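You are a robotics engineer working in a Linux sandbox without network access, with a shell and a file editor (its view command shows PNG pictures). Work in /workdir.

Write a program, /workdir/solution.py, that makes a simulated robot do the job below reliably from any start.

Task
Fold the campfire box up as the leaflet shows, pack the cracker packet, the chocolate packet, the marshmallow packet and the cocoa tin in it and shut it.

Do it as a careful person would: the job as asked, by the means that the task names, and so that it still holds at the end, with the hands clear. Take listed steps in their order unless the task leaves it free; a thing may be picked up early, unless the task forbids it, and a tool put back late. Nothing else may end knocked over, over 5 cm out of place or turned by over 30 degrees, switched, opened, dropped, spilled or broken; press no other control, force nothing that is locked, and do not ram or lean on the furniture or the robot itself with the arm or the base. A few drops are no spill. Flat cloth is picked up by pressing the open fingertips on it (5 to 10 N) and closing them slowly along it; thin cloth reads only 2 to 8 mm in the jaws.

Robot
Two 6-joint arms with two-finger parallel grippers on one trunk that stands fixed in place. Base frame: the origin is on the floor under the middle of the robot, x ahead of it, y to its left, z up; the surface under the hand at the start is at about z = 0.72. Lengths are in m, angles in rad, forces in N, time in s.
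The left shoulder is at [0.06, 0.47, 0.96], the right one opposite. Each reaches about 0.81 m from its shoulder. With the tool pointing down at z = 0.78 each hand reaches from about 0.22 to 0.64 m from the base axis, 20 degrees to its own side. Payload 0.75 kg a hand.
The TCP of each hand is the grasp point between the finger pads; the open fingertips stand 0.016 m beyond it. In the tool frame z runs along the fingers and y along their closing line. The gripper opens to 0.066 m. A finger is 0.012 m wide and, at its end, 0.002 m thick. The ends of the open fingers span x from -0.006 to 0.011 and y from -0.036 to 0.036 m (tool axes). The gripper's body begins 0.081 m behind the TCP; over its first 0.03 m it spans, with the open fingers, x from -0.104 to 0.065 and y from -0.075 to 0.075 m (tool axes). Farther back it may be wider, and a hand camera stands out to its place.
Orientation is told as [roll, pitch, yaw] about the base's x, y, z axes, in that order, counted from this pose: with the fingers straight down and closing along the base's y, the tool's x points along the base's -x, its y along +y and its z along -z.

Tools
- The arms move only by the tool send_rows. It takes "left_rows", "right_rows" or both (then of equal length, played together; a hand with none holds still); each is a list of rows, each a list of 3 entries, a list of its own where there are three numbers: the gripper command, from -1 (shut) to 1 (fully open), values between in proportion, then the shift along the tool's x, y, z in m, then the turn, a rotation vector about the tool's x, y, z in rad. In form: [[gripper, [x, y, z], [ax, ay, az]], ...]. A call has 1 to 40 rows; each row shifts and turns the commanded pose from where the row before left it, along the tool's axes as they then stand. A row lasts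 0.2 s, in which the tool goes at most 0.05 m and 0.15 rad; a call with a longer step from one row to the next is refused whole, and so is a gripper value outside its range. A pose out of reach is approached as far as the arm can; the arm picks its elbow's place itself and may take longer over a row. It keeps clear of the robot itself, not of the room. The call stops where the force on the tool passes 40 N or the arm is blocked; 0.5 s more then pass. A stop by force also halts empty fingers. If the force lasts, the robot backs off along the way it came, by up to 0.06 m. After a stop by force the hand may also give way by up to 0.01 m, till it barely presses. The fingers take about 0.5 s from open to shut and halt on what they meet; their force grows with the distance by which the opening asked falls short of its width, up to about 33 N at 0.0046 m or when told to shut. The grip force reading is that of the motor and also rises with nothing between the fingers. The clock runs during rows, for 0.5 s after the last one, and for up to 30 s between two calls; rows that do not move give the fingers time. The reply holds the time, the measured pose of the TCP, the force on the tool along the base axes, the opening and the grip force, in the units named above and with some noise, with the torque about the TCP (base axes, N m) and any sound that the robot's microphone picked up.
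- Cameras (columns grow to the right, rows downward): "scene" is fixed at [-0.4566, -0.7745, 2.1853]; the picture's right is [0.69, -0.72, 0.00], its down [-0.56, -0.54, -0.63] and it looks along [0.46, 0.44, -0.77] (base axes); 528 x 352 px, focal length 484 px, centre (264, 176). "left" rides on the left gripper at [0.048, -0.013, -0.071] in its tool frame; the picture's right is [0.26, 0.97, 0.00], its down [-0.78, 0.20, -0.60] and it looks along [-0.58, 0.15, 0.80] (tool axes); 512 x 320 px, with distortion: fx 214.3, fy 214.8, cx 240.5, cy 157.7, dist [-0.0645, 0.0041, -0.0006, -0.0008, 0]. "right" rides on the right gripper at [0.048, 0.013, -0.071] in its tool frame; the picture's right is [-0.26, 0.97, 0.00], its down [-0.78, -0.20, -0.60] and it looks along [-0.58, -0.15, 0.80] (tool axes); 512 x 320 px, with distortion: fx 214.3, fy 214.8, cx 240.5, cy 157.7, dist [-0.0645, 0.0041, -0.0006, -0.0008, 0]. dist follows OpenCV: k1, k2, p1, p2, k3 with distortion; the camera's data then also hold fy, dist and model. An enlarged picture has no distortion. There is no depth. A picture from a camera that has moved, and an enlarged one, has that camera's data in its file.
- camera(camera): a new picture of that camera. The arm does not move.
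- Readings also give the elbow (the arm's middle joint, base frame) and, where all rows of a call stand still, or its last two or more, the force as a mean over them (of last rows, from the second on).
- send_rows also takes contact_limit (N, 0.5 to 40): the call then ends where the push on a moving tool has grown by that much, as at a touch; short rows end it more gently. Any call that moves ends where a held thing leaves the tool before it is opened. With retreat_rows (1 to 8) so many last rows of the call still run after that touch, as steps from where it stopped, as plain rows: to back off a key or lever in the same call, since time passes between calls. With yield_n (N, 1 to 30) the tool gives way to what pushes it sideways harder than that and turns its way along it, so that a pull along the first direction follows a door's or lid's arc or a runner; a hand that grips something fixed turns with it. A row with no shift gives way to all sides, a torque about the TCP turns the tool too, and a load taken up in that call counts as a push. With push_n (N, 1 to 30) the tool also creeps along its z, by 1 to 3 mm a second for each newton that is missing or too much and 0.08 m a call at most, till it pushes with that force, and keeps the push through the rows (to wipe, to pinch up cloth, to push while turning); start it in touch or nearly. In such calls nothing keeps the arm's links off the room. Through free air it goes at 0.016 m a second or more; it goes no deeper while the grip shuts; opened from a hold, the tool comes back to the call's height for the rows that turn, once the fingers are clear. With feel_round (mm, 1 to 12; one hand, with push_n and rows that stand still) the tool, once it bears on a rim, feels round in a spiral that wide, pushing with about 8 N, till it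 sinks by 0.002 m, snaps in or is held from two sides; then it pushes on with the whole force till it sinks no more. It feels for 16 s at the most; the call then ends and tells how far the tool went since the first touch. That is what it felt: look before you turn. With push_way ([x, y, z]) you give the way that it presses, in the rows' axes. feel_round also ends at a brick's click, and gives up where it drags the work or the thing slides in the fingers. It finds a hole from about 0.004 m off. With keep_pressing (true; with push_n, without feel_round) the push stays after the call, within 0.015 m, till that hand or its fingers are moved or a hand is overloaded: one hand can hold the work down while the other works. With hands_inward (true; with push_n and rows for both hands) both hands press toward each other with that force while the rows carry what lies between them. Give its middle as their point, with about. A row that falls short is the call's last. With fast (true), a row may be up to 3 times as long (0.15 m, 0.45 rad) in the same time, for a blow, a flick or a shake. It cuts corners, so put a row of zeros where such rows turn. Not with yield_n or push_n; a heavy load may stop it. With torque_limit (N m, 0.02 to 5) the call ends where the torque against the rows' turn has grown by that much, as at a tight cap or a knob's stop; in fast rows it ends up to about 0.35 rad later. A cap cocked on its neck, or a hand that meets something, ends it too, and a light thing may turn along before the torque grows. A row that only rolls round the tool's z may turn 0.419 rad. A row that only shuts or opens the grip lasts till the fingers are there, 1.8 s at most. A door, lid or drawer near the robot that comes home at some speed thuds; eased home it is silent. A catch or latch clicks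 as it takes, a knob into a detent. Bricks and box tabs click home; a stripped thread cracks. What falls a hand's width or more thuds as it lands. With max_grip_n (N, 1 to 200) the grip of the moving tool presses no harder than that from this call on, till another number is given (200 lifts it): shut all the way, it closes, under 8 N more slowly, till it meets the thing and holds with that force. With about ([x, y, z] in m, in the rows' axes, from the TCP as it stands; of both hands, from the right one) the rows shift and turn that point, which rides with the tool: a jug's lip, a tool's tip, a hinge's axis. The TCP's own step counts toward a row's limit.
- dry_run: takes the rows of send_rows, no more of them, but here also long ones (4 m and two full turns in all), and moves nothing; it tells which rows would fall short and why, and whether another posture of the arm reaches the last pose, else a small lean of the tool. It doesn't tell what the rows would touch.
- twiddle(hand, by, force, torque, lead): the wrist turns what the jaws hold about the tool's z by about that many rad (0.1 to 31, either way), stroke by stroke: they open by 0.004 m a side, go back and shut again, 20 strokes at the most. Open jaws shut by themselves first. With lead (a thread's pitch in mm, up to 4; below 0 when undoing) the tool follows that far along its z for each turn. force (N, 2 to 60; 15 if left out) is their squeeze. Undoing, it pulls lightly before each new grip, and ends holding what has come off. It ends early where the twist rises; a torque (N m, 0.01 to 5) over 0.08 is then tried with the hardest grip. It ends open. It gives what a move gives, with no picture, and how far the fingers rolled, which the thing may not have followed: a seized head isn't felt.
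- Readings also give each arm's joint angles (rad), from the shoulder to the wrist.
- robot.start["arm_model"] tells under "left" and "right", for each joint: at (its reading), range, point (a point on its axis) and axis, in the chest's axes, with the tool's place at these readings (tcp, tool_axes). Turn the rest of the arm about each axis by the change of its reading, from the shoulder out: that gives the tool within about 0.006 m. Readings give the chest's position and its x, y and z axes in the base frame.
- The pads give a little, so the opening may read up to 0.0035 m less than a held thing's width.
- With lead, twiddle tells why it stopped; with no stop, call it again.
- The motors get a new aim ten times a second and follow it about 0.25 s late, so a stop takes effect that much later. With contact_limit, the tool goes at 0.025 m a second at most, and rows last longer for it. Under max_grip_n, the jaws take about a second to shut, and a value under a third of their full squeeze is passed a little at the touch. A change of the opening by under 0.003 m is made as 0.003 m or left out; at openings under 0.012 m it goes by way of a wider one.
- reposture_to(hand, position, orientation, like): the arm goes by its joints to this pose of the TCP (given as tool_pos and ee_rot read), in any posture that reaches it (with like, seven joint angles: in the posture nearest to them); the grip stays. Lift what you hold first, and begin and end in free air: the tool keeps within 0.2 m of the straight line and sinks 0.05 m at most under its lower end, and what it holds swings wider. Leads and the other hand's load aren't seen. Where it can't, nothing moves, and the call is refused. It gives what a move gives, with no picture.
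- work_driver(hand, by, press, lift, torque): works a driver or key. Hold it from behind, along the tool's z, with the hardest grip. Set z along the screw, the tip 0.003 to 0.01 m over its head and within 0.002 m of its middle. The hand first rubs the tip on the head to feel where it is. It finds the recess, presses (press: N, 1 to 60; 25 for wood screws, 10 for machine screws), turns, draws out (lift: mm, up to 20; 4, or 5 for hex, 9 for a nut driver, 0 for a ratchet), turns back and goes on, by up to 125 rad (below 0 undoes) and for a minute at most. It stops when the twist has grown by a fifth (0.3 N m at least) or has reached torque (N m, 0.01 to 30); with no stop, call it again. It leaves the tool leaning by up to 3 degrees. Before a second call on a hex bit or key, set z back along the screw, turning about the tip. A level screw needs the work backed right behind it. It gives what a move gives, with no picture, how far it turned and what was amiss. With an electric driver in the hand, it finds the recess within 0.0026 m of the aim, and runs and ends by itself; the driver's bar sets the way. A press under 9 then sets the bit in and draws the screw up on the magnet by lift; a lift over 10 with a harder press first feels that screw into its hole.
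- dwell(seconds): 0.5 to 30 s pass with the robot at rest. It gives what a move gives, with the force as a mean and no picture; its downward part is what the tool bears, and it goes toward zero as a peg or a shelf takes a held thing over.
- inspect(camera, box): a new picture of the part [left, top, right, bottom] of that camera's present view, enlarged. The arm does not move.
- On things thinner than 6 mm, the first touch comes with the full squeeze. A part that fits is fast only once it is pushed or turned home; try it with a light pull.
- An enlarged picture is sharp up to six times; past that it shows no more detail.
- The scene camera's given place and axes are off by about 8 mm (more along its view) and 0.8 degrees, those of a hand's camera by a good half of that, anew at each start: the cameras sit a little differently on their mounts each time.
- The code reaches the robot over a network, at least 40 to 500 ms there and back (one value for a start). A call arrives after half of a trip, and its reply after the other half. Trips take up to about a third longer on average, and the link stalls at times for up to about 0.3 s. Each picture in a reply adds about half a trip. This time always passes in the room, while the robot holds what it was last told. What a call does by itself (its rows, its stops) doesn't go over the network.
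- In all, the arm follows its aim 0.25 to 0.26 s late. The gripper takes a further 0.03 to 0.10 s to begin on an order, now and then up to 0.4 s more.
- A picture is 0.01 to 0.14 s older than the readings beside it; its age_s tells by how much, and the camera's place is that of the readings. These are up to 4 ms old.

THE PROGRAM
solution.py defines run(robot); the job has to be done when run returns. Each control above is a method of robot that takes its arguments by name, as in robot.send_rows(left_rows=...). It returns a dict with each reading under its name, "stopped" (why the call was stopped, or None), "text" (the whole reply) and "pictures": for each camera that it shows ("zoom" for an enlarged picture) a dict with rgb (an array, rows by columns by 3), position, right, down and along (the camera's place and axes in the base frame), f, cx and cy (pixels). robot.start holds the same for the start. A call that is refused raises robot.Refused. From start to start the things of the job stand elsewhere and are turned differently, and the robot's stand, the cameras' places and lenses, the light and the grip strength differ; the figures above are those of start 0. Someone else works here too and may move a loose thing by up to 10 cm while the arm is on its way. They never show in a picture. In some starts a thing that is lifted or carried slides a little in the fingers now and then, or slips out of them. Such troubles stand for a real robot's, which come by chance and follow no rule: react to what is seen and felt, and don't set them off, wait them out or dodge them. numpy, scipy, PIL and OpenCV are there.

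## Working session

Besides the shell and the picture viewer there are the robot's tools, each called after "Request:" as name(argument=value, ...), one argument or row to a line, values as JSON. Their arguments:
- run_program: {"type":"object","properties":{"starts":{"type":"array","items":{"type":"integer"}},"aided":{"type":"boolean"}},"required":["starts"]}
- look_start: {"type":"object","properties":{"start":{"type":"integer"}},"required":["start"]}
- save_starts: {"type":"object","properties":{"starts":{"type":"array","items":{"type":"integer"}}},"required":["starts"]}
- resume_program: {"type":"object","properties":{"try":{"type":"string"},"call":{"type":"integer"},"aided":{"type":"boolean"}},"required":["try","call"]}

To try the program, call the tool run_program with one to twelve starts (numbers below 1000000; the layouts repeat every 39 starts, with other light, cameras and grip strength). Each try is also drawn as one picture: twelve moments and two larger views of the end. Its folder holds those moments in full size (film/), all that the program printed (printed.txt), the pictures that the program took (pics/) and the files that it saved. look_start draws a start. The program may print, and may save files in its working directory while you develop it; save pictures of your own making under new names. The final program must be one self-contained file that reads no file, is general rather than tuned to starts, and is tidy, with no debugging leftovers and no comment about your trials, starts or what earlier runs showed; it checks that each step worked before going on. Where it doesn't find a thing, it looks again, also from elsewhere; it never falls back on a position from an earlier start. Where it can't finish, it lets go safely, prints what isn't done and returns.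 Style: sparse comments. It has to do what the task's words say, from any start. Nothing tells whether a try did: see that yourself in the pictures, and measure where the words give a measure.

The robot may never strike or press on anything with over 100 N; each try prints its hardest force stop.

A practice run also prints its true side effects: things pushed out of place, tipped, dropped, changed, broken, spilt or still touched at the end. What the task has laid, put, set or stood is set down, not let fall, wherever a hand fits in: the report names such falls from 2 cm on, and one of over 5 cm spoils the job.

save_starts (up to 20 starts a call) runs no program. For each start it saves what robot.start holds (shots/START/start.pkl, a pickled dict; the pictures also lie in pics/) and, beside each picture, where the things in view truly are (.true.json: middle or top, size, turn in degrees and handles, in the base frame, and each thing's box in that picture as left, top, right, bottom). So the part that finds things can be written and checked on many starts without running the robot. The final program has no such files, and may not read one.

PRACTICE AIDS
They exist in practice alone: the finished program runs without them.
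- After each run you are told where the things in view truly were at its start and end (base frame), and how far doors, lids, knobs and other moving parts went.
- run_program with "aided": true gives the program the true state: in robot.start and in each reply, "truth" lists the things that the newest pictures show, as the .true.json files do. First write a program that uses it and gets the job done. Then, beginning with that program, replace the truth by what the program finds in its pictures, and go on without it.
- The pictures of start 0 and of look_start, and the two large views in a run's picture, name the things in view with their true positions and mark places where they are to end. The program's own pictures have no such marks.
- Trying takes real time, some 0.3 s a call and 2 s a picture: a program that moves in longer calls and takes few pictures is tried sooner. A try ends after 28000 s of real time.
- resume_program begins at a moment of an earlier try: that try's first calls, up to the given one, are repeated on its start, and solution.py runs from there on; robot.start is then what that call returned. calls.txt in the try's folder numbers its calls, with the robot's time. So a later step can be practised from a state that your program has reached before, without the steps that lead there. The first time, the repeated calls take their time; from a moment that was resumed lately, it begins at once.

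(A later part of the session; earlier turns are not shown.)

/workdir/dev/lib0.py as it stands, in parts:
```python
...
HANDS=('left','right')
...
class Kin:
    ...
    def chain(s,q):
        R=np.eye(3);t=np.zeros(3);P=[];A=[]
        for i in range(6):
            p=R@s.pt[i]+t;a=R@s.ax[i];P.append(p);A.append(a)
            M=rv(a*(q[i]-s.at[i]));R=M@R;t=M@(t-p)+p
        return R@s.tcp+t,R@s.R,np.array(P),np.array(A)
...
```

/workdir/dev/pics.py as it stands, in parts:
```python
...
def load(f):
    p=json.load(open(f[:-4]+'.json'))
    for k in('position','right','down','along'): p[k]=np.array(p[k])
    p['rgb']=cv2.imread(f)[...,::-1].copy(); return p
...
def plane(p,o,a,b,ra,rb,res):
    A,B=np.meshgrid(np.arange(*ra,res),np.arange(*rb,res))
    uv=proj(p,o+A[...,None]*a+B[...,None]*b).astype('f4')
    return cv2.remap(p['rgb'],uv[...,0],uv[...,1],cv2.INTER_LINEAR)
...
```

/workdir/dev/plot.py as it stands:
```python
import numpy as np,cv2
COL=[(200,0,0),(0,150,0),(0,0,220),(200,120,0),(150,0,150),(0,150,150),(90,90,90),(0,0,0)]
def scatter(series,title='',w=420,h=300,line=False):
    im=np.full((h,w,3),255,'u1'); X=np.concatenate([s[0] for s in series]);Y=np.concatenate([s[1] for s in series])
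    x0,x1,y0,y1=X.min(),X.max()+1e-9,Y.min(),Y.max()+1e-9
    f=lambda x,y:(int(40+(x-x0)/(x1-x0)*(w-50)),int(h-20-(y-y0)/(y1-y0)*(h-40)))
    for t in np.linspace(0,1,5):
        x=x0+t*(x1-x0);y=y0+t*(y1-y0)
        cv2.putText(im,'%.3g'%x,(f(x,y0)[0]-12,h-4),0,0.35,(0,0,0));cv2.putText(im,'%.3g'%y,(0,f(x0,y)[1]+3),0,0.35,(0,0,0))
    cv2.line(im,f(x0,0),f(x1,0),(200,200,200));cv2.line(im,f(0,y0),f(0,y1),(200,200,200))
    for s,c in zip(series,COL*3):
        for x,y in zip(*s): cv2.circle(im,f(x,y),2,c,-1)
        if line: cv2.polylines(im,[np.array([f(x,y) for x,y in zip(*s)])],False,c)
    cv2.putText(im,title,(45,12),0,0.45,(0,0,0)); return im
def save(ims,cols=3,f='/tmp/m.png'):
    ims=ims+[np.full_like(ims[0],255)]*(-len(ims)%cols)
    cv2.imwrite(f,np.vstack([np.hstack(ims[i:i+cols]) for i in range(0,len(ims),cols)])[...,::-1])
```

```bash
cd /workdir; cut -c1-170 runs/019_start13/out.txt
```

```text
7 hold l[-15.6 36.1 2.2] e[4.4 -3.9 10.2] F[-7.0 6.8 13.8] o0.0  box[4.2 -3.8 1.0] -3 0
ATTEMPT right (0, -191) 20 -1 16 0 0
z0 3.086641829862069 [0.44 0.7  1.72 0.55 0.62 0.06]
18 low r[1.6 -200.7 3.9] e[1.6 -1.7 0.3] F[-5.3 -3.4 2.7] o0.0  box[1.1 -0.9 1.0] -3 0
20 pre r[10.6 -192.8 3.3] e[10.6 -17.8 0.2] F[-10.5 -14.0 12.1] o0.0  box[3.9 2.2 1.0] -2 0
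22 up1 r[10.7 -192.7 3.2] e[10.7 -17.7 -0.9] F[-5.0 -10.2 2.4] o0.0  box[3.9 2.2 1.0] -2 0
23 up3 r[10.7 -192.8 3.6] e[10.7 -17.8 -2.5] F[1.4 -6.1 -3.8] o0.0  box[3.9 2.2 1.0] -2 0
24 up6 r[10.9 -192.6 4.3] e[10.9 -17.6 -4.8] F[5.3 -3.8 -6.2] o0.0 fw=1 box[4.9 2.3 1.0] -2 0
25 up15 r[10.7 -192.1 14.7] e[10.7 -17.1 -3.4] F[8.2 -2.0 -6.3] o0.0 fw=4 iw=2 wt=3 box[4.9 2.3 1.0] -2 0
28 off r[-8.1 -206.1 72.8] e[-8.1 14.9 2.8] F[-0.5 0.1 -5.3] o0.0 iw=1 wt=1 box[4.9 2.3 1.0] -2 0
ATTEMPT right (0, -191) 20 -1 16 0 1
z0 3.314459543281134 [0.43 0.72 1.67 0.54 0.65 0.05]
38 low r[1.9 -200.4 3.7] e[1.9 -1.4 -0.2] F[-8.2 -5.9 4.8] o0.0 iw=1 wt=1 box[0.0 0.0 1.0] -2 0
40 pre r[5.4 -194.9 3.2] e[5.4 -19.9 -0.1] F[-17.7 -18.3 17.2] o0.0 iw=1 wt=1 box[0.0 0.0 1.0] -2 0
41 up15 r[5.9 -194.3 10.2] e[5.9 -19.3 -8.1] F[2.0 -5.3 -5.6] o0.0 fw=3 iw=2 wt=2 box[1.0 0.0 1.0] -2 0
44 off r[-5.5 -203.0 77.5] e[-5.5 18.0 7.5] F[0.6 0.2 -5.6] o0.0 iw=1 wt=1 box[1.0 0.0 1.0] -2 0
ATTEMPT right (0, -191) 45 1 16 0 0
z0 6.525528494805255 [ 0.31  0.74  1.76  1.26  0.79 -0.62]
55 low r[0.7 -175.2 32.2] e[0.7 -0.2 1.1] F[-5.4 -2.5 3.3] o65.8 iw=1 wt=1 box[0.0 0.0 1.0] -2 0
57 pre r[10.4 -167.1 30.4] e[10.4 -16.2 -0.2] F[-9.3 -12.7 7.3] o66.1  box[1.9 2.1 1.0] 0 0
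58 up1 r[10.5 -167.0 30.4] e[10.5 -16.1 -1.2] F[-3.0 -8.4 0.0] o66.1  box[2.9 2.1 1.0] 0 0
60 up3 r[10.5 -166.9 30.5] e[10.5 -16.0 -3.1] F[1.8 -4.2 -4.6] o66.1  box[2.9 3.1 1.0] 0 0
61 up6 r[10.7 -167.1 32.7] e[10.7 -16.1 -3.9] F[7.5 -3.6 -6.8] o66.1 fw=1 box[2.9 3.1 1.0] 0 0
62 up15 r[10.3 -166.1 42.7] e[10.3 -15.2 -2.8] F[8.3 -2.9 -6.6] o66.1 fw=4 iw=2 wt=3 box[2.9 3.1 1.0] 0 0
65 off r[-8.6 -182.2 98.1] e[-8.6 14.7 4.1] F[6.6 2.4 -4.6] o65.8 iw=1 wt=1 box[2.9 3.1 1.0] 0 0
ATTEMPT right (0, -191) 45 1 16 0 1
z0 6.57037071273725 [ 0.31  0.77  1.69  1.2   0.83 -0.59]
74 low r[0.2 -175.1 30.9] e[0.2 -0.1 -0.2] F[-5.5 -2.6 3.5] o65.8 iw=1 wt=1 box[0.0 -1.0 1.0] 0 0
77 pre r[6.6 -159.7 31.0] e[6.6 -8.7 0.4] F[-5.0 -5.4 3.5] o66.1 fw=4 iw=2 wt=2 box[0.0 -1.0 1.0] 0 0
78 up15 r[4.4 -156.4 44.3] e[4.4 -5.4 -1.3] F[8.5 2.0 -6.5] o66.1 fw=10 iw=4 wt=5 box[0.0 -1.0 1.0] 0 0
81 off r[-3.6 -191.7 94.6] e[-3.6 5.2 0.6] F[6.4 2.1 -5.3] o65.8 iw=1 wt=1 box[0.0 -1.0 1.0] 0 0
ATTEMPT right (0, -191) 45 1 40 5 0
z0 6.491107097135629 [ 0.31  0.77  1.68  1.19  0.82 -0.58]
91 low r[0.1 -175.8 30.8] e[0.1 -0.8 -0.3] F[-6.8 -2.2 4.9] o65.8 iw=1 wt=1 box[0.0 0.0 1.0] 0 0
96 pre r[23.0 -159.2 30.9] e[23.0 -32.2 5.4] F[-15.4 -20.3 19.7] o66.1  box[6.0 12.0 1.0] 3 0
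97 up1 r[22.0 -158.8 30.6] e[22.0 -31.8 -0.9] F[7.7 -8.8 -1.5] o66.1  box[6.0 12.0 1.0] 3 0
98 up3 r[21.9 -158.8 30.7] e[21.9 -31.8 -2.8] F[10.1 -7.8 -5.5] o66.1  box[6.0 12.0 1.0] 3 0
100 up6 r[21.6 -158.8 32.3] e[21.6 -31.9 -4.3] F[9.4 -7.5 -6.7] o66.1 fw=1 box[6.0 12.0 1.0] 3 0
101 up15 r[21.5 -158.0 41.4] e[21.5 -31.1 -4.2] F[8.0 -6.4 -6.7] o66.1 fw=4 iw=3 wt=3 box[6.0 12.0 1.0] 3 0
104 off r[-19.0 -167.5 97.6] e[-19.0 29.5 3.6] F[6.5 2.6 -4.7] o65.8 iw=1 wt=1 box[6.0 12.0 1.0] 3 0
ATTEMPT right (0, -191) 58 1 40 5 0
z0 8.200701139399635 [ 0.24  0.9   1.57  1.34  1.05 -0.75]
114 low r[2.0 -182.0 37.7] e[2.0 -1.1 0.2] F[-6.4 -2.2 4.1] o65.8 iw=1 wt=1 box[-0.1 -1.0 1.0] 3 0
118 pre r[27.4 -170.4 37.8] e[27.4 -37.4 5.8] F[-10.7 -15.1 14.3] o65.5 wt=1 box[3.4 7.8 1.0] 6 0
120 up1 r[26.7 -169.8 37.9] e[26.7 -36.8 -0.1] F[6.0 -7.9 -3.6] o66.1 wt=1 box[3.4 7.8 1.0] 6 0
121 up3 r[26.1 -169.7 38.1] e[26.1 -36.7 -2.0] F[10.7 -7.8 -6.8] o66.1 wt=1 box[3.4 7.8 1.0] 6 0
122 up6 r[25.7 -169.6 40.0] e[25.7 -36.7 -3.0] F[10.7 -8.3 -5.4] o66.1 fw=1 wt=1 box[3.4 7.8 1.0] 6 0
124 up15 r[24.3 -168.6 49.6] e[24.3 -35.7 -2.5] F[9.3 -7.3 -5.8] o66.1 fw=4 iw=3 wt=4 box[3.4 7.8 1.0] 6 0
126 off r[-19.1 -170.0 100.8] e[-19.1 33.0 2.0] F[7.7 2.4 -5.2] o65.8 iw=1 wt=1 box[3.4 7.8 1.0] 6 0
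ATTEMPT right (0, -191) 10 1 16 0 0
z0 0.8348921144926136 [0.56 0.92 1.19 0.19 0.96 0.36]
137 low r[1.5 -164.8 8.2] e[1.5 0.7 1.0] F[-9.3 -5.5 2.9] o65.8 iw=1 wt=1 box[-0.1 -1.0 1.0] 6 0
139 pre r[7.7 -160.9 6.3] e[7.7 -19.4 -0.4] F[-16.4 -14.2 8.3] o66.1 iw=1 wt=1 box[1.1 0.9 1.0] 7 0
140 up1 r[8.0 -160.8 6.3] e[8.0 -19.3 -1.4] F[-3.4 -7.8 0.2] o66.1 iw=1 rfe=1 wt=1 box[1.1 0.9 1.0] 7 0
142 up3 r[8.8 -160.5 6.6] e[8.8 -19.0 -3.1] F[11.6 -0.0 -6.8] o66.1 iw=1 rfe=1 wt=1 box[1.1 0.9 1.0] 7 0
143 up6 r[9.2 -160.5 9.0] e[9.2 -19.0 -3.7] F[7.9 -2.3 -6.4] o66.1 fw=2 iw=1 rfe=1 wt=1 box[1.1 0.9 1.0] 7 0
144 up15 r[9.3 -159.9 19.7] e[9.3 -18.4 -2.0] F[12.8 1.7 -5.2] o66.1 fw=5 iw=2 rfe=1 wt=3 box[1.1 0.9 1.0] 8 0
147 off r[-6.2 -171.9 78.9] e[-6.2 15.6 3.0] F[1.0 0.5 -5.3] o65.8 iw=1 rfe=1 wt=1 box[1.1 0.9 1.0] 8 0
```

```bash
cd /workdir
python - <<'E'
import pickle,numpy as np,sys
sys.path.insert(0,'dev')
from lib0 import *
np.set_printoptions(precision=4,suppress=True,linewidth=150)
for st in (0,13):
  s=pickle.load(open(f'shots/{st}/start.pkl','rb'))
  print(s['chest position'],s['chest axes'])
  for h in HANDS:
    K=Kin(s['arm_model'][h],np.array(s['chest position']))
    p,R,P,A=K.chain(np.zeros(6)); print(h,p,R.ravel()); print(np.c_[P,A,K.range])
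E
```

```text
[0.0, 0.0, 0.9598] [[1.0, -0.0002, 0.0], [0.0002, 1.0, 0.0], [0.0, 0.0, 1.0]]
left [0.1195 0.47   1.7595] [ 1.      0.0009 -0.0007 -0.0009  1.     -0.      0.0007  0.      1.    ]
[[ 0.06    0.47    0.9117  0.      0.     -1.     -3.0543  3.0543]
 [ 0.06    0.47    0.9598  0.      1.      0.     -1.8151  1.2217]
 [ 0.1196  0.47    1.2598  0.      1.     -0.      0.0349  3.1067]
 [ 0.1196  0.47    1.4597 -0.      0.     -1.     -3.0543  3.0543]
 [ 0.1195  0.47    1.5598  0.0001  1.      0.     -1.8326  2.1991]
 [ 0.1196  0.47    1.6645 -0.0001 -0.     -1.     -3.0543  3.0543]]
right [ 0.1196 -0.47    1.7596] [ 1.     -0.0009 -0.0008  0.0009  1.     -0.0001  0.0008  0.0001  1.    ]
[[ 0.06   -0.47    0.9118  0.      0.      1.     -3.0543  3.0543]
 [ 0.06   -0.47    0.9598 -0.      1.      0.     -1.8151  1.2217]
 [ 0.1195 -0.47    1.2598 -0.      1.     -0.      0.0349  3.1067]
 [ 0.1196 -0.47    1.4599 -0.0001 -0.      1.     -3.0543  3.0543]
 [ 0.1196 -0.47    1.5599 -0.      1.      0.0001 -1.8326  2.1991]
 [ 0.1196 -0.4701  1.6646 -0.     -0.0001  1.     -3.0543  3.0543]]
[0.0001, -0.0002, 0.9599] [[1.0, -0.0002, 0.0], [0.0002, 1.0, 0.0], [0.0, 0.0, 1.0]]
left [0.1197 0.4698 1.7597] [ 1.      0.0009 -0.0008 -0.0009  1.      0.      0.0008 -0.      1.    ]
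[[ 0.0601  0.4698  0.9118  0.      0.     -1.     -3.0543  3.0543]
 [ 0.0601  0.4698  0.9599  0.      1.      0.     -1.8151  1.2217]
 [ 0.1196  0.4698  1.2599  0.      1.     -0.      0.0349  3.1067]
 [ 0.1197  0.4698  1.4599 -0.0001  0.     -1.     -3.0543  3.0543]
 [ 0.1197  0.4698  1.56    0.0001  1.      0.0001 -1.8326  2.1991]
 [ 0.1197  0.4698  1.6647  0.     -0.     -1.     -3.0543  3.0543]]
right [ 0.1195 -0.4702  1.7596] [ 1.     -0.0009 -0.0008  0.0009  1.      0.      0.0008 -0.      1.    ]
[[ 0.0601 -0.4702  0.9119  0.      0.      1.     -3.0543  3.0543]
 [ 0.0601 -0.4702  0.9599 -0.0001  1.      0.     -1.8151  1.2217]
 [ 0.1196 -0.4703  1.2599 -0.0001  1.      0.      0.0349  3.1067]
 [ 0.1197 -0.4702  1.4599  0.0001 -0.      1.     -3.0543  3.0543]
 [ 0.1197 -0.4702  1.5599 -0.0001  1.      0.     -1.8326  2.1991]
 [ 0.1196 -0.4702  1.6647  0.      0.0001  1.     -3.0543  3.0543]]
```

```bash
cd /workdir; head -5 runs/019_start13/calls.txt | cut -c1-200; cat > dev/lib2.py <<'E'
import numpy as np,re,pickle,sys,os,cv2
HANDS=('left','right')
R0=np.diag([-1.,1,-1]); TIP=0.016; UP=np.array([0,0,1.])
def rv(v): return cv2.Rodrigues(np.asarray(v,float))[0]
from scipy.spatial.transform import Rotation as Rot
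def lg(R): return Rot.from_matrix(R).as_rotvec()
def rx(a): c,s=np.cos(a),np.sin(a); return np.array([[1,0,0],[0,c,-s],[0,s,c]])
def ry(a): c,s=np.cos(a),np.sin(a); return np.array([[c,0,s],[0,1,0],[-s,0,c]])
def rz(a): c,s=np.cos(a),np.sin(a); return np.array([[c,-s,0],[s,c,0],[0,0,1]])
def from_rpy(e): return rz(e[2])@ry(e[1])@rx(e[0])@R0
def to_rpy(R): return Rot.from_matrix(R@R0).as_euler('xyz')
def unit(v): v=np.asarray(v,float); return v/np.linalg.norm(v)
def frame(z,y=None,x=None):
    z=unit(z)
    if y is not None:
        y=unit(np.asarray(y,float)-z*(z@y)); x=np.cross(y,z)
    else:
        x=unit(np.asarray(x,float)-z*(z@x)); y=np.cross(z,x)
    return np.stack([x,y,z],1)
def wrap(a): return (a+np.pi)%(2*np.pi)-np.pi
UPPER,CRANK,FORE,HAND=0.3,0.0596,0.3,0.1997+TIP
LO=np.array([-3.05,-1.81,0.035,-3.05,-1.83,-3.05]); HI=np.array([3.05,1.22,3.1,3.05,2.19,3.05])
KP=np.array([150,400,400,30,60,30.])
class Kin:
    """Poses are those of the point between the fingertips."""
    def __init__(s,shoulder): s.S=np.array(shoulder,float)
    def chain(s,q):
        A0=rz(q[0]); A1=A0@ry(q[1]); A2=A1@ry(q[2]); A3=A2@rz(q[3]); A4=A3@ry(q[4]); R=A4@rz(q[5])
        E=s.S+A1@[CRANK,0,UPPER]; W=E+A2[:,2]*FORE
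        return W+R[:,2]*HAND,R,np.array([s.S,s.S,E,W,W,W]),np.array([UP,A0[:,1],A0[:,1],A2[:,2],A3[:,1],R[:,2]])
    def fk(s,q): return s.chain(q)[:2]
    def jac(s,q):
        p,R,P,A=s.chain(q); return np.vstack([np.cross(A,p-P).T,A.T])
    def ik(s,p,R,near=None):
        w=p-R[:,2]*HAND-s.S; r=np.hypot(w[0],w[1]); d=np.linalg.norm(w); u=np.hypot(UPPER,CRANK); k=np.arctan2(CRANK,UPPER)
        e=np.arccos(np.clip((d*d-u*u-FORE**2)/(2*u*FORE),-1,1))
        q0=np.arctan2(w[1],w[0]); q2=e+k; q1=np.arctan2(r,w[2])-np.arctan2(FORE*np.sin(e),u+FORE*np.cos(e))-k
        M=(rz(q0)@ry(q1+q2)).T@R
        q=np.array([q0,q1,q2,np.arctan2(M[1,2],M[0,2]),np.arccos(np.clip(M[2,2],-1,1)),np.arctan2(M[2,1],-M[2,0])])
        if near is not None:
            f=np.r_[q[:3],q[3]+np.pi,-q[4],q[5]+np.pi]
            q=min((near+wrap(c-near) for c in (q,f)),key=lambda c:np.abs(c-near).sum())
        return q
class Arm:
    def __init__(s,name,start):
        s.name=name; s.sign=np.array([-1,1,1,-1,1,-1.]) if name=='left' else np.ones(6)
        s.K=Kin(np.array(start['chest position'])+[0.06,0.47 if name=='left' else -0.47,0])
        s.way=np.zeros(6); s.grip=1. if start[name+'_opening']>0.03 else -1.; s.off=np.zeros(6); s.push=np.zeros(3); s.read(start)
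        s.qc=s.q+s.lead(s.q,s.way); s.sync()
    def read(s,r):
        h=s.name; R=from_rpy(r[h+'_ee_rot'])
        s.q=s.K.ik(np.array(r[h+'_tool_pos'])+TIP*R[:,2],R,np.array(r[h+'_joint angles'])[[0,1,3,4,5,6]]*s.sign)
        s.F=np.array(r[h+'_ft_force']); s.T=np.array(r[h+'_torque']); s.open=r[h+'_opening']
    def lead(s,q,way,push=np.zeros(3)):
        p,R,P,A=s.K.chain(q); G=-np.cross(A,p-0.136*R[:,2]-P)[:,2]
        return 1e-3*(G*[0,-38,-37,-30,-65,0]+way*(np.abs(G)*[0,29,27,0,0,0]+[2.5,0,0,3,3,3]))+np.cross(A,p-P)@push/KP
    def sync(s):
        s.aim=s.q.copy(); s.push=np.zeros(3); s.bias=s.qc-s.q-s.lead(s.q,s.way)
    def tip(s,q=None): return s.K.fk((s.q if q is None else q)+s.off)
    def line(s,pts,v=0.03,w=0.09):
        p,R=s.tip(s.aim); g=s.grip; F=s.push; out=[]
        for t in pts:
            t=list(t)+[None]*4
            q=p if t[0] is None else np.array(t[0],float); Q=R if t[1] is None else t[1]; g=g if t[2] is None else t[2]; G=F if t[3] is None else np.array(t[3],float)
            a=lg(R.T@Q); n=int(max(1,np.ceil(np.linalg.norm(q-p)/v),np.ceil(np.linalg.norm(a)/w),np.ceil(np.linalg.norm(G-F)/4)))
            out+=[(p+(q-p)*k/n,R@rv(a*k/n),g,F+(G-F)*k/n) for k in range(1,n+1)]; p,R,F=q,Q,G
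        return out
    def rows(s,path):
        out=[]; s.trace=[(s.aim,s.way,s.qc)]
        for P,R,g,F in path:
            q=s.K.ik(P,R,s.aim+s.off)-s.off; s.way=np.clip(s.way+(q-s.aim)/0.002,-1,1); s.aim=q; s.push=F
            p0,Q0=s.K.fk(s.qc); s.bias=s.bias*0.7; s.qc=q+s.lead(q,s.way,F)+s.bias; p1,Q1=s.K.fk(s.qc)
            out.append([float(g),(Q0.T@(p1-TIP*Q1[:,2]-p0+TIP*Q0[:,2])).tolist(),lg(Q0.T@Q1).tolist()]); s.grip=g
            s.trace.append((s.aim,s.way,s.qc))
        return out
class Rig:
    def __init__(s,robot):
        s.robot=robot; s.r=robot.start; s.log=[]; s.ang={}
        s.arm={h:Arm(h,robot.start) for h in HANDS}; s.scene=robot.start.get('pictures',{}).get('scene')
        sys.stdout=open('out.txt','w',buffering=1)
    def take(s,r,tag=''):
        s.r=r
        for a in s.arm.values(): a.read(r)
        s.note=[l for l in r['text'].split('\n') if not l.startswith(('left_','right_','left joints','right joints','chest','clock','stops so'))]
        if s.note: print('  NOTE',[n[:170] for n in s.note])
    def rec(s,tag='',pic=None):
        s.log.append(dict(tag=tag,t=s.r['clock'],pic=pic,truth=s.r.get('truth'),arm={h:dict(q=a.q,qc=a.qc,aim=a.aim,way=a.way,F=a.F,T=a.T,open=a.open,push=a.push) for h,a in s.arm.items()}))
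    def save(s): pickle.dump(dict(start=s.robot.start,log=s.log),open('log.pkl','wb'))
    def repost(s,h,P,R,near=None):
        a=s.arm[h]; q0=a.q; q=a.K.ik(P,R,near)
        s.take(s.robot.reposture_to(hand=h,position=(P-TIP*R[:,2]).tolist(),orientation=to_rpy(R).tolist(),like=np.insert(q*a.sign,2,0).tolist()))
        a.way=np.clip((a.q-q0)/0.002,-1,1); a.qc=a.K.ik(P,R,a.q); a.sync(); s.rec('repost')
    def play(s,paths,**opt):
        n=max(len(v) for v in paths.values())
        for i in range(0,n,40):
            kw={h+'_rows':s.arm[h].rows((w+[w[-1]]*n)[i:min(n,i+40)]) for h,w in paths.items()}
            s.take(s.robot.send_rows(**kw,**opt))
            if s.r['stopped'] or 'out of reach' in s.r['text']:
                for h in paths:
                    a=s.arm[h]; a.qc=a.q.copy(); a.sync()
                return False
            s.rec('rows')
        return True
    def go(s,v=0.03,w=0.09,opt={},**pts):
        return s.play({h:s.arm[h].line(p,v,w) for h,p in pts.items()},**opt)
    def angles(s):
        return ' '.join(sorted(f"{''.join(w[0] for w in t['name'].split()[2:])}={t['now']:.0f}" for t in s.r.get('truth',[]) if abs(t.get('now',0))>0.5))
    def truth(s): return {t['name'].replace('campfire ',''):t for t in s.r.get('truth',[])}
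    def boxframe(s):
        b=s.truth()['box']; s.c=np.array([*b['centre'][:2],0.72]); s.B=rz(np.radians(b['yaw']))
    def W(s,x,y,z): return s.c+s.B@np.array([x,y,z])/1000
    def show(s,tag='',hs=HANDS):
        f=lambda v,k=1000:' '.join('%.1f'%(x*k) for x in v)
        o=f"{s.r['clock']:.0f} {tag}"
        for h in hs:
            a=s.arm[h];p,R=a.tip();q,Q=a.tip(a.aim)
            o+=f" {h[0]}[{f(s.B.T@(p-s.c))}] e[{f(s.B.T@(p-q))}] F[{' '.join('%.0f'%x for x in s.B.T@a.F)}] o{a.open*1000:.1f}"
        b=s.truth().get('box')
        print(o,s.angles(),'box[%s] %.0f %.0f'%(' '.join('%.0f'%(x*1000) for x in s.B.T@(b['centre']-s.c)),b['yaw'],b['tilt']) if b else '')
    def zoom(s,P,size=0.2):
        if s.scene is None: s.scene=s.robot.camera(camera='scene')['pictures']['scene']
        c=s.scene
        d=np.array(P)-c['position'];z=d@c['along'];u=d@c['right']/z*c['f']+c['cx'];v=d@c['down']/z*c['f']+c['cy'];r=size/2/z*c['f']
        return s.robot.inspect(camera='scene',box=[int(max(0,u-1.5*r)),int(max(0,v-r)),int(min(528,u+1.5*r)),int(min(352,v+r))])['pictures']['zoom']
E
python - <<'E'
import pickle,sys; sys.path.insert(0,'/workdir/dev')
from lib2 import *
s=pickle.load(open('/workdir/shots/13/start.pkl','rb'))
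for h in HANDS:
    a=Arm(h,s); print(a.q*a.sign,s[h+'_joint angles'],a.tip()[0]-TIP*a.tip()[1][:,2],s[h+'_tool_pos'])
E
cat > solution.py <<'E'
import sys,os; sys.path.insert(0,'/workdir/dev')
from lib2 import *
def run(robot):
    g=Rig(robot); g.boxframe(); W=g.W; B=g.B; L=g.arm['left']
    Rh=B@frame([0.1,0.35,-1],x=[0,-1,0])
    Rs=B@frame([0.36,0,-1],x=[0,-1,0])
    g.go(left=[(None,None,-1)]*3,right=[(None,None,-1)]*3)
    g.repost('left',W(-160,20,120),Rs);g.repost('right',W(50,-50,100),Rh)
    g.go(right=[(W(50,-50,25),Rh)],left=[(W(-160,20,25),Rs)],v=0.02); print(L.q)
    g.go(right=[(W(50,-50,7),Rh)],v=0.005); g.show('hold',['right'])
    for f in (8,16,24): g.go(right=[(None,None,None,[0,0,-f])]); g.show('hold',['right'])
    g.boxframe()
    g.go(left=[(W(-155,20,-6),Rs)],v=0.005)
    z0=(L.tip()[0][2]-0.72)*1000; print('z0',z0)
    g.go(left=[(W(-155,20,z0+3),Rs),(W(-136,20,z0),Rs)],v=0.003);g.show('low',['left'])
    for f in (4,8,12,16): g.go(left=[(None,None,None,B@[f,0,0])]); g.show('pre',['left'])
    x0=(B.T@(L.tip()[0]-g.c))[0]*1000
    for a in (3,6,10,15,20,30,45,60):
        r=np.radians(a); f=16 if a<12 else 10 if a<25 else 5
        g.go(left=[(W(x0+50-50*np.cos(r),20,z0+50*np.sin(r)),Rs,None,B@[f*np.cos(r),0,-f*np.sin(r)])],v=0.003); g.show(f'arc{a}',['left'])
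        if a in(20,60): g.zoom(W(-100,0,20),0.25)
    g.go(left=[(W(-160,20,45),Rs,None,[0,0,0])],v=0.005); g.show('rel',['left'])
    for x,z in ((-88,38),(-70,35),(-55,30),(-45,20)):
        g.go(left=[(W(-150,20,z0+8),Rs),(W(-125,20,z0+8),Rs),(W(-105,20,z0+30),Rs),(W(x,20,z0+z),Rs)],v=0.008); g.show('push',['left'])
        g.zoom(W(-100,0,20),0.25)
        g.go(left=[(W(-100,20,40),Rs),(W(-150,20,35),Rs)],v=0.008); g.show('rel',['left'])
    for k in range(2): g.take(robot.dwell(seconds=30)); g.show('dw')
    g.save()
E
```

```text
1 1.6 s send_rows
2 3.9 s reposture_to
3 5.3 s send_rows
4 7.4 s send_rows
5 8.7 s send_rows
[ 8.85721440e-01  1.73047139e-01  1.42301173e+00 -1.44126956e-03
  1.55988371e+00  8.82699507e-01] [0.885, 0.175, 0.0, 1.421, 0.0, 1.562, 0.881] [0.3181 0.1545 1.0379] [0.3181, 0.1545, 1.0379]
[0.74458664 0.26857091 1.46782359 0.00147022 1.42012759 0.74030111] [0.744, 0.271, 0.0, 1.466, 0.002, 1.421, 0.74] [ 0.3761 -0.1786  0.9842] [0.3761, -0.1786, 0.9842]
```

Request:
run_program(
  starts=[13],
  aided=true,
)

```text
start 13: the program ran to its end; ended at 126 s after 39 calls; force stops 0; side effects: campfire is still touched; picture: runs/020_start13/film.png
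truly, at the start (base frame, m): campfire box middle [0.466, 0.004, 0.721], turned -3.0 degrees; cracker packet middle [0.642, -0.325, 0.734], turned 53.0 degrees; campfire box inside top [0.466, 0.006, 0.723], turned -3.0 degrees; chocolate packet middle [0.383, -0.306, 0.729], turned -78.0 degrees; marshmallow packet middle [0.656, 0.338, 0.734], turned -101.0 degrees; cocoa tin middle [0.354, 0.445, 0.734], turned -46.0 degrees; campfire box left front ear middle [0.344, -0.102, 0.721], turned to -0.0 degrees (shut 90.0, open 0.0); campfire box inner wall middle [0.457, -0.164, 0.721], turned to -0.0 degrees (shut 90.0, open 0.0); campfire box wall top middle [0.459, -0.136, 0.721], turned to -0.0 degrees (shut 90.0, open 0.0); campfire box front wall middle [0.46, -0.107, 0.721], turned to -0.0 degrees (shut 90.0, open 0.0); campfire box left back ear middle [0.356, 0.122, 0.721], turned to 0.0 degrees (shut 90.0, open 0.0); campfire box left side middle [0.35, 0.01, 0.721], turned to 0.0 degrees (shut 90.0, open 0.0); campfire box left lid wing middle [0.372, 0.231, 0.721], turned to 0.0 degrees (shut 90.0, open 0.0); campfire box right front ear middle [0.577, -0.114, 0.721], turned to -0.0 degrees (shut 90.0, open 0.0); campfire box back wall middle [0.472, 0.116, 0.721], turned to -0.0 degrees (shut 90.0, open 0.0); campfire box lid middle [0.478, 0.222, 0.721], turned to 0.0 degrees (shut 90.0, open 0.0)
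truly, at the end (base frame, m): campfire box middle [0.471, 0.003, 0.721], turned -5.0 degrees; cracker packet middle [0.642, -0.325, 0.734], turned 53.0 degrees; campfire box inside top [0.472, 0.004, 0.723], turned -5.0 degrees; chocolate packet middle [0.383, -0.306, 0.729], turned -78.0 degrees; marshmallow packet middle [0.656, 0.338, 0.734], turned -101.0 degrees; cocoa tin middle [0.354, 0.445, 0.734], turned -46.0 degrees; campfire box left side middle [0.355, 0.013, 0.722], turned to 0.6 degrees (shut 90.0, open 0.0); campfire box front wall middle [0.461, -0.109, 0.722], turned to 0.0 degrees (shut 90.0, open 0.0); campfire box right side middle [0.588, -0.008, 0.722], turned to 0.0 degrees (shut 90.0, open 0.0); campfire box right front ear middle [0.577, -0.12, 0.722], turned to 0.0 degrees (shut 90.0, open 0.0); campfire box wall top middle [0.459, -0.137, 0.722], turned to -0.0 degrees (shut 90.0, open 0.0); campfire box inner wall middle [0.456, -0.165, 0.722], turned to -0.0 degrees (shut 90.0, open 0.0); campfire box left back ear middle [0.366, 0.124, 0.722], turned to 0.0 degrees (shut 90.0, open 0.0); campfire box left front ear middle [0.345, -0.099, 0.722], turned to 0.0 degrees (shut 90.0, open 0.0); campfire box back wall middle [0.482, 0.114, 0.721], turned to 0.0 degrees (shut 90.0, open 0.0); campfire box right back ear middle [0.598, 0.103, 0.722], turned to 0.0 degrees (shut 90.0, open 0.0)
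truly, parts that move: campfire box left front ear turns from 90 (shut) to 0 (open) degrees: -0 at the start, -0 to -0 on the way, 0 at the end; campfire box inner wall turns from 90 (shut) to 0 (open) degrees: -0 at the start, -0 to -0 on the way, -0 at the end; campfire box wall top turns from 90 (shut) to 0 (open) degrees: -0 at the start, -0 to -0 on the way, -0 at the end; campfire box front wall turns from 90 (shut) to 0 (open) degrees: -0 at the start, -0 to -0 on the way, 0 at the end; campfire box left back ear turns from 90 (shut) to 0 (open) degrees: 0 at the start, 0 to 0 on the way, 0 at the end; campfire box left side turns from 90 (shut) to 0 (open) degrees: 0 at the start, 0 to 0.6 on the way, 0.6 at the end; campfire box left lid wing turns from 90 (shut) to 0 (open) degrees: 0 at the start, 0 to 0 on the way, 0 at the end; campfire box right front ear turns from 90 (shut) to 0 (open) degrees: -0 at the start, -0 to -0 on the way, 0 at the end
```

```bash
cd /workdir; cut -c1-170 runs/020_start13/out.txt
```

```text
[-1.18946327  0.71960424  1.57175704  0.46373941  0.76432824 -3.03621805]
9 hold r[51.1 -50.2 7.9] e[1.1 -0.2 0.9] F[-8 -7 4] o0.0  box[0 0 2] -3 0
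10 hold r[51.6 -49.9 7.6] e[1.6 0.1 0.6] F[-1 0 7] o0.0  box[1 0 1] -3 0
11 hold r[51.5 -49.9 7.4] e[1.5 0.1 0.4] F[2 3 12] o0.0  box[1 0 1] -3 0
13 hold r[51.6 -49.8 7.2] e[1.6 0.2 0.2] F[1 2 17] o0.0  box[1 0 1] -3 0
z0 -1.7626108590353962
17 low l[-137.5 19.3 -1.3] e[-1.5 -0.7 0.5] F[-3 6 2] o0.0  box[-1 -0 1] -3 0
18 pre l[-136.2 19.0 -1.3] e[-0.2 -1.0 0.4] F[-7 7 2] o0.0  box[-1 -0 1] -3 0
19 pre l[-136.1 18.8 -1.3] e[-0.1 -1.2 0.4] F[-10 8 2] o0.0  box[-1 -0 1] -3 0
20 pre l[-133.5 18.1 -0.4] e[2.5 -1.9 1.3] F[-9 3 3] o0.0  box[2 0 1] -4 0
21 pre l[-131.6 17.8 0.5] e[4.4 -2.2 2.3] F[-12 5 2] o0.0  box[3 0 1] -5 0
22 arc3 l[-99.5 33.9 4.9] e[32.0 13.9 4.0] F[-1 4 -0] o0.0 ls=1 box[5 -1 1] -5 0
23 arc6 l[-99.3 31.7 9.7] e[32.0 11.7 6.3] F[4 -7 -6] o0.0 ls=1 box[5 -1 1] -5 0
24 arc10 l[-100.2 31.4 12.3] e[30.6 11.4 5.4] F[2 -4 -6] o0.0 ls=1 box[5 -1 1] -5 0
25 arc15 l[-109.4 26.0 15.0] e[20.5 6.0 3.9] F[2 -5 -6] o0.0 ls=1 box[5 -1 1] -5 0
26 arc20 l[-110.2 26.2 17.9] e[18.4 6.2 2.6] F[3 -4 -6] o0.0 ls=1 box[5 -1 1] -5 0
28 arc30 l[-114.3 24.2 23.3] e[10.6 4.2 0.1] F[3 -3 -6] o0.0 ls=1 box[5 -1 1] -5 0
29 arc45 l[-112.3 22.5 31.6] e[4.6 2.5 -2.0] F[0 -1 -6] o0.0 ls=1 box[5 -1 1] -5 0
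31 arc60 l[-103.9 21.6 40.1] e[2.6 1.6 -1.5] F[1 -1 -4] o0.0 ls=1 box[5 -1 1] -5 0
34 rel l[-160.0 20.0 44.0] e[-0.0 0.0 -1.0] F[4 -8 -5] o0.0 ls=1 box[5 -1 1] -5 0
38 push l[-88.1 18.7 36.7] e[-0.1 -1.3 0.4] F[-5 7 1] o0.0 ls=1 box[5 -1 1] -5 0
41 rel l[-150.3 20.0 33.6] e[-0.3 0.0 -1.4] F[3 -8 -4] o0.0 ls=1 box[5 -1 1] -5 0
45 push l[-69.3 18.2 33.4] e[0.7 -1.8 0.2] F[-5 7 2] o0.0 ls=1 box[5 -1 1] -5 0
48 rel l[-149.2 19.2 34.3] e[0.8 -0.8 -0.7] F[4 -9 -5] o0.0 ls=1 box[5 -1 1] -5 0
53 push l[-53.8 19.3 28.2] e[1.2 -0.7 0.0] F[-5 8 2] o0.0 ls=1 box[5 -1 1] -5 0
56 rel l[-149.7 19.1 34.2] e[0.3 -0.9 -0.8] F[5 -9 -5] o0.0 ls=1 box[5 -1 1] -5 0
61 push l[-44.2 19.1 18.6] e[0.8 -0.9 0.4] F[-6 8 2] o0.0 ls=1 box[5 -1 1] -5 0
65 rel l[-148.4 19.3 35.2] e[1.6 -0.7 0.2] F[4 -9 -6] o0.0 ls=1 box[5 -1 1] -5 0
96 dw l[-148.9 18.3 39.5] e[1.1 -1.7 4.5] F[1 -2 -2] o0.0 r[52.6 -53.4 7.0] e[3.6 -3.4 0.0] F[1 1 19] o0.0 ls=1 box[5 -1 1] -5 0
126 dw l[-148.8 17.3 41.9] e[1.2 -2.7 6.9] F[2 -1 -1] o0.0 r[52.5 -53.5 7.0] e[3.5 -3.5 0.0] F[1 1 18] o0.0 ls=1 box[4 -1 1] -5 0
```

```bash
cd /workdir; cat > dev/fitkp.py <<'E'
import pickle,sys,glob; sys.path.insert(0,'/workdir/dev')
from lib2 import *
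np.set_printoptions(precision=3,suppress=True,linewidth=150)
X=[];Y=[];Gs=[];Wy=[]
for f in sys.argv[1:]:
  d=pickle.load(open(f,'rb'))
  for h in HANDS:
    A=Arm(h,d['start'])
    for e in d['log']:
        a=e['arm'][h]
        if np.abs(a['qc']-a['q']).max()>0.3 or e['t']<8: continue
        p,R,P,Ax=A.K.chain(a['q']); tcp=p-TIP*R[:,2]
        tau=-(np.cross(Ax,tcp-P)@a['F']+Ax@a['T']); G=-np.cross(Ax,p-0.136*R[:,2]-P)[:,2]
        X.append(a['qc']-a['q']);Y.append(tau);Gs.append(G);Wy.append(a['way'])
X,Y,Gs,Wy=map(np.array,(X,Y,Gs,Wy))
for j in range(6):
    M=np.c_[X[:,j],Gs[:,j],np.ones(len(X))]; c=np.linalg.lstsq(M,Y[:,j],rcond=None)[0]
    print(j,c,'res',(M@c-Y[:,j]).std(),'tau sd',Y[:,j].std())
import plot
im=np.full((600,1200,3),255,np.uint8)
for j in range(6):
    x=X[:,j];y=Y[:,j];ox,oy=400*(j%3),300*(j//3)
    for a,b in zip(x,y): cv2.circle(im,(int(ox+20+360*(a-x.min())/np.ptp(x)),int(oy+280-250*(b-y.min())/np.ptp(y))),2,(0,0,200),-1)
    cv2.putText(im,f'j{j} x {x.min()*1e3:.0f}..{x.max()*1e3:.0f} mrad y {y.min():.2f}..{y.max():.2f}',(ox+10,oy+15),0,0.45,(0,0,0))
cv2.imwrite('/tmp/m.png',im)
E
python dev/fitkp.py runs/020_start13/log.pkl
cat > solution.py <<'E'
import sys,os; sys.path.insert(0,'/workdir/dev')
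from lib2 import *
def run(robot):
    var=int(os.getcwd().split('start')[-1])//39
    g=Rig(robot); g.boxframe(); W=g.W; B=g.B; L=g.arm['left']
    Rh=B@frame([0.1,0.35,-1],x=[0,-1,0])
    tilt,lean,yaw=np.radians([(10,0,0),(15,10,15)][var])
    Rs=B@rz(yaw)@rx(-lean)@frame([np.sin(tilt),0,-np.cos(tilt)],x=[0,-1,0])
    o=0.033*Rs[:,1]*np.sign((B.T@Rs)[0,1]); V=lambda x,y,z:W(x,y,z)+o
    g.go(left=[(None,None,1)]*3,right=[(None,None,-1)]*3)
    g.repost('left',V(-160,30,120),Rs);g.repost('right',W(60,-55,100),Rh)
    g.go(right=[(W(60,-55,25),Rh)],left=[(V(-160,30,25),Rs)],v=0.02); print(L.q)
    g.go(right=[(W(60,-55,7),Rh),(None,None,None,[0,0,-24])],v=0.005); g.show('hold',['right'])
    g.boxframe()
    g.go(left=[(V(-155,30,-6),Rs)],v=0.005)
    z0=(L.tip()[0][2]-o[2]-0.72)*1000; print('z0',z0)
    g.go(left=[(V(-155,30,z0+3),Rs),(V(-145,30,z0),Rs),(V(-136,30,z0),Rs)],v=0.003);g.show('low',['left'])
    for f in (4,8,12): g.go(left=[(None,None,None,B@[f,0,0])]); g.show('pre',['left'])
    x0=(B.T@(L.tip()[0]-o-g.c))[0]*1000
    for a in (3,6,10,15,20,30,45,60):
        r=np.radians(a); f=12 if a<12 else 8 if a<25 else 4
        g.go(left=[(V(x0+50-50*np.cos(r),30,z0+50*np.sin(r)),Rs,None,B@[f*np.cos(r),0,-f*np.sin(r)])],v=0.003); g.show(f'arc{a}',['left'])
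        if a in(20,60): g.zoom(W(-100,0,20),0.25)
    g.go(left=[(V(-160,30,60),Rs,None,[0,0,0])],v=0.005); g.show('rel',['left'])
    g.go(left=[(W(-160,30,60),Rs,-1)],v=0.005)
    for x,z in ((-88,38),(-70,35),(-55,30),(-45,20)):
        g.go(left=[(W(-150,30,z0+6),Rs),(W(-125,30,z0+6),Rs),(W(-105,30,z0+30),Rs),(W(x,30,z0+z),Rs)],v=0.008); g.show('push',['left'])
        g.zoom(W(-100,0,20),0.25)
        g.go(left=[(W(-100,30,40),Rs),(W(-150,30,35),Rs)],v=0.008); g.show('rel',['left'])
    g.take(robot.dwell(seconds=30)); g.show('dw')
    g.save()
E
```

```text
0 [61.719  0.     0.017] res 0.3945582354182685 tau sd 0.7443838664994683
1 [163.294  39.992 -16.953] res 1.842769579445358 tau sd 6.133615266660327
2 [279.15   58.931 -12.884] res 1.2007128264683948 tau sd 3.9963942852599788
3 [ 39.309 -32.411  -0.591] res 0.18561022456994059 tau sd 0.44913239625348805
4 [78.337  7.809  0.206] res 0.9964873291000824 tau sd 1.3062843488653701
5 [-1.514  0.     0.042] res 0.044721771812228285 tau sd 0.04517129302528665
```

Request:
run_program(
  starts=[13,52],
  aided=true,
)

```text
start 13: the program ran to its end; ended at 95 s after 35 calls; force stops 0; side effects: campfire is still touched; picture: runs/021_start13/film.png
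truly, at the start (base frame, m): campfire box middle [0.466, 0.004, 0.721], turned -3.0 degrees; cracker packet middle [0.642, -0.325, 0.734], turned 53.0 degrees; campfire box inside top [0.466, 0.006, 0.723], turned -3.0 degrees; chocolate packet middle [0.383, -0.306, 0.729], turned -78.0 degrees; marshmallow packet middle [0.656, 0.338, 0.734], turned -101.0 degrees; cocoa tin middle [0.354, 0.445, 0.734], turned -46.0 degrees; campfire box left front ear middle [0.344, -0.102, 0.721], turned to -0.0 degrees (shut 90.0, open 0.0); campfire box inner wall middle [0.457, -0.164, 0.721], turned to -0.0 degrees (shut 90.0, open 0.0); campfire box wall top middle [0.459, -0.136, 0.721], turned to -0.0 degrees (shut 90.0, open 0.0); campfire box front wall middle [0.46, -0.107, 0.721], turned to -0.0 degrees (shut 90.0, open 0.0); campfire box left back ear middle [0.356, 0.122, 0.721], turned to 0.0 degrees (shut 90.0, open 0.0); campfire box left side middle [0.35, 0.01, 0.721], turned to 0.0 degrees (shut 90.0, open 0.0); campfire box left lid wing middle [0.372, 0.231, 0.721], turned to 0.0 degrees (shut 90.0, open 0.0); campfire box right front ear middle [0.577, -0.114, 0.721], turned to -0.0 degrees (shut 90.0, open 0.0); campfire box back wall middle [0.472, 0.116, 0.721], turned to -0.0 degrees (shut 90.0, open 0.0); campfire box lid middle [0.478, 0.222, 0.721], turned to 0.0 degrees (shut 90.0, open 0.0)
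truly, at the end (base frame, m): campfire box middle [0.472, 0.003, 0.721], turned -5.0 degrees; cracker packet middle [0.642, -0.325, 0.734], turned 53.0 degrees; campfire box inside top [0.472, 0.005, 0.723], turned -5.0 degrees; chocolate packet middle [0.383, -0.306, 0.729], turned -78.0 degrees; marshmallow packet middle [0.656, 0.338, 0.734], turned -101.0 degrees; cocoa tin middle [0.354, 0.445, 0.734], turned -46.0 degrees; campfire box left side middle [0.356, 0.013, 0.721], turned to -0.0 degrees (shut 90.0, open 0.0); campfire box front wall middle [0.463, -0.108, 0.722], turned to 0.0 degrees (shut 90.0, open 0.0); campfire box right side middle [0.588, -0.007, 0.722], turned to 0.0 degrees (shut 90.0, open 0.0); campfire box right front ear middle [0.579, -0.119, 0.722], turned to 0.0 degrees (shut 90.0, open 0.0); campfire box wall top middle [0.46, -0.137, 0.722], turned to -0.0 degrees (shut 90.0, open 0.0); campfire box left back ear middle [0.366, 0.124, 0.722], turned to 0.0 degrees (shut 90.0, open 0.0); campfire box inner wall middle [0.458, -0.164, 0.722], turned to -0.0 degrees (shut 90.0, open 0.0); campfire box left front ear middle [0.346, -0.099, 0.722], turned to 0.0 degrees (shut 90.0, open 0.0); campfire box back wall middle [0.482, 0.114, 0.721], turned to 0.0 degrees (shut 90.0, open 0.0); campfire box right back ear middle [0.598, 0.104, 0.722], turned to 0.0 degrees (shut 90.0, open 0.0)
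truly, parts that move: campfire box left front ear turns from 90 (shut) to 0 (open) degrees: -0 at the start, -0 to -0 on the way, 0 at the end; campfire box inner wall turns from 90 (shut) to 0 (open) degrees: -0 at the start, -0 to -0 on the way, -0 at the end; campfire box wall top turns from 90 (shut) to 0 (open) degrees: -0 at the start, -0 to -0 on the way, -0 at the end; campfire box front wall turns from 90 (shut) to 0 (open) degrees: -0 at the start, -0 to -0 on the way, 0 at the end; campfire box left back ear turns from 90 (shut) to 0 (open) degrees: 0 at the start, 0 to 0 on the way, 0 at the end; campfire box left side turns from 90 (shut) to 0 (open) degrees: 0 at the start, 0 to 7 on the way, -0 at the end; campfire box left lid wing turns from 90 (shut) to 0 (open) degrees: 0 at the start, 0 to 0 on the way, 0 at the end; campfire box right front ear turns from 90 (shut) to 0 (open) degrees: -0 at the start, -0 to -0 on the way, 0 at the end

start 52: the program ran to its end; ended at 76 s after 35 calls; force stops 0; side effects: campfire is still touched; picture: runs/021_start52/film.png
truly, at the start (base frame, m): campfire box middle [0.466, 0.004, 0.721], turned -3.0 degrees; cracker packet middle [0.642, -0.325, 0.734], turned 53.0 degrees; campfire box inside top [0.466, 0.006, 0.723], turned -3.0 degrees; chocolate packet middle [0.383, -0.306, 0.729], turned -78.0 degrees; marshmallow packet middle [0.656, 0.338, 0.734], turned -101.0 degrees; cocoa tin middle [0.354, 0.445, 0.734], turned -46.0 degrees; campfire box left lid wing middle [0.372, 0.231, 0.721], turned to 0.0 degrees (shut 90.0, open 0.0); campfire box lid middle [0.478, 0.222, 0.721], turned to 0.0 degrees (shut 90.0, open 0.0); campfire box left back ear middle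 [0.356, 0.122, 0.721], turned to 0.0 degrees (shut 90.0, open 0.0); campfire box back wall middle [0.472, 0.116, 0.721], turned to -0.0 degrees (shut 90.0, open 0.0); campfire box lid flap middle [0.484, 0.324, 0.721], turned to 0.0 degrees (shut 90.0, open 0.0); campfire box left front ear middle [0.344, -0.102, 0.721], turned to -0.0 degrees (shut 90.0, open 0.0); campfire box right lid wing middle [0.585, 0.22, 0.721], turned to 0.0 degrees (shut 90.0, open 0.0); campfire box left side middle [0.35, 0.01, 0.721], turned to 0.0 degrees (shut 90.0, open 0.0); campfire box wall top middle [0.459, -0.136, 0.721], turned to -0.0 degrees (shut 90.0, open 0.0); campfire box right back ear middle [0.589, 0.109, 0.721], turned to 0.0 degrees (shut 90.0, open 0.0)
truly, at the end (base frame, m): campfire box middle [0.467, 0.004, 0.721], turned -3.0 degrees; cracker packet middle [0.642, -0.325, 0.734], turned 53.0 degrees; campfire box inside top [0.467, 0.006, 0.723], turned -3.0 degrees; chocolate packet middle [0.383, -0.306, 0.729], turned -78.0 degrees; marshmallow packet middle [0.656, 0.338, 0.734], turned -101.0 degrees; cocoa tin middle [0.354, 0.445, 0.734], turned -46.0 degrees; campfire box left side middle [0.35, 0.01, 0.721], turned to -0.0 degrees (shut 90.0, open 0.0); campfire box front wall middle [0.461, -0.108, 0.721], turned to 0.0 degrees (shut 90.0, open 0.0); campfire box right side middle [0.583, -0.002, 0.721], turned to 0.0 degrees (shut 90.0, open 0.0); campfire box right front ear middle [0.577, -0.114, 0.721], turned to 0.0 degrees (shut 90.0, open 0.0); campfire box wall top middle [0.459, -0.136, 0.722], turned to -0.0 degrees (shut 90.0, open 0.0); campfire box left back ear middle [0.356, 0.121, 0.721], turned to -0.0 degrees (shut 90.0, open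 0.0); campfire box inner wall middle [0.458, -0.164, 0.722], turned to -0.0 degrees (shut 90.0, open 0.0); campfire box left front ear middle [0.344, -0.102, 0.721], turned to 0.0 degrees (shut 90.0, open 0.0); campfire box back wall middle [0.473, 0.116, 0.721], turned to 0.0 degrees (shut 90.0, open 0.0); campfire box right back ear middle [0.589, 0.109, 0.721], turned to 0.0 degrees (shut 90.0, open 0.0)
truly, parts that move: campfire box left lid wing turns from 90 (shut) to 0 (open) degrees: 0 at the start, 0 to 0 on the way, 0 at the end; campfire box lid turns from 90 (shut) to 0 (open) degrees: 0 at the start, 0 to 0 on the way, 0 at the end; campfire box left back ear turns from 90 (shut) to 0 (open) degrees: 0 at the start, 0 to 0 on the way, -0 at the end; campfire box back wall turns from 90 (shut) to 0 (open) degrees: -0 at the start, -0 to -0 on the way, 0 at the end; campfire box lid flap turns from 90 (shut) to 0 (open) degrees: 0 at the start, 0 to 0 on the way, 0 at the end; campfire box left front ear turns from 90 (shut) to 0 (open) degrees: -0 at the start, -0 to -0 on the way, 0 at the end; campfire box right lid wing turns from 90 (shut) to 0 (open) degrees: 0 at the start, 0 to 0 on the way, 0 at the end; campfire box left side turns from 90 (shut) to 0 (open) degrees: 0 at the start, 0 to 0 on the way, -0 at the end
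```

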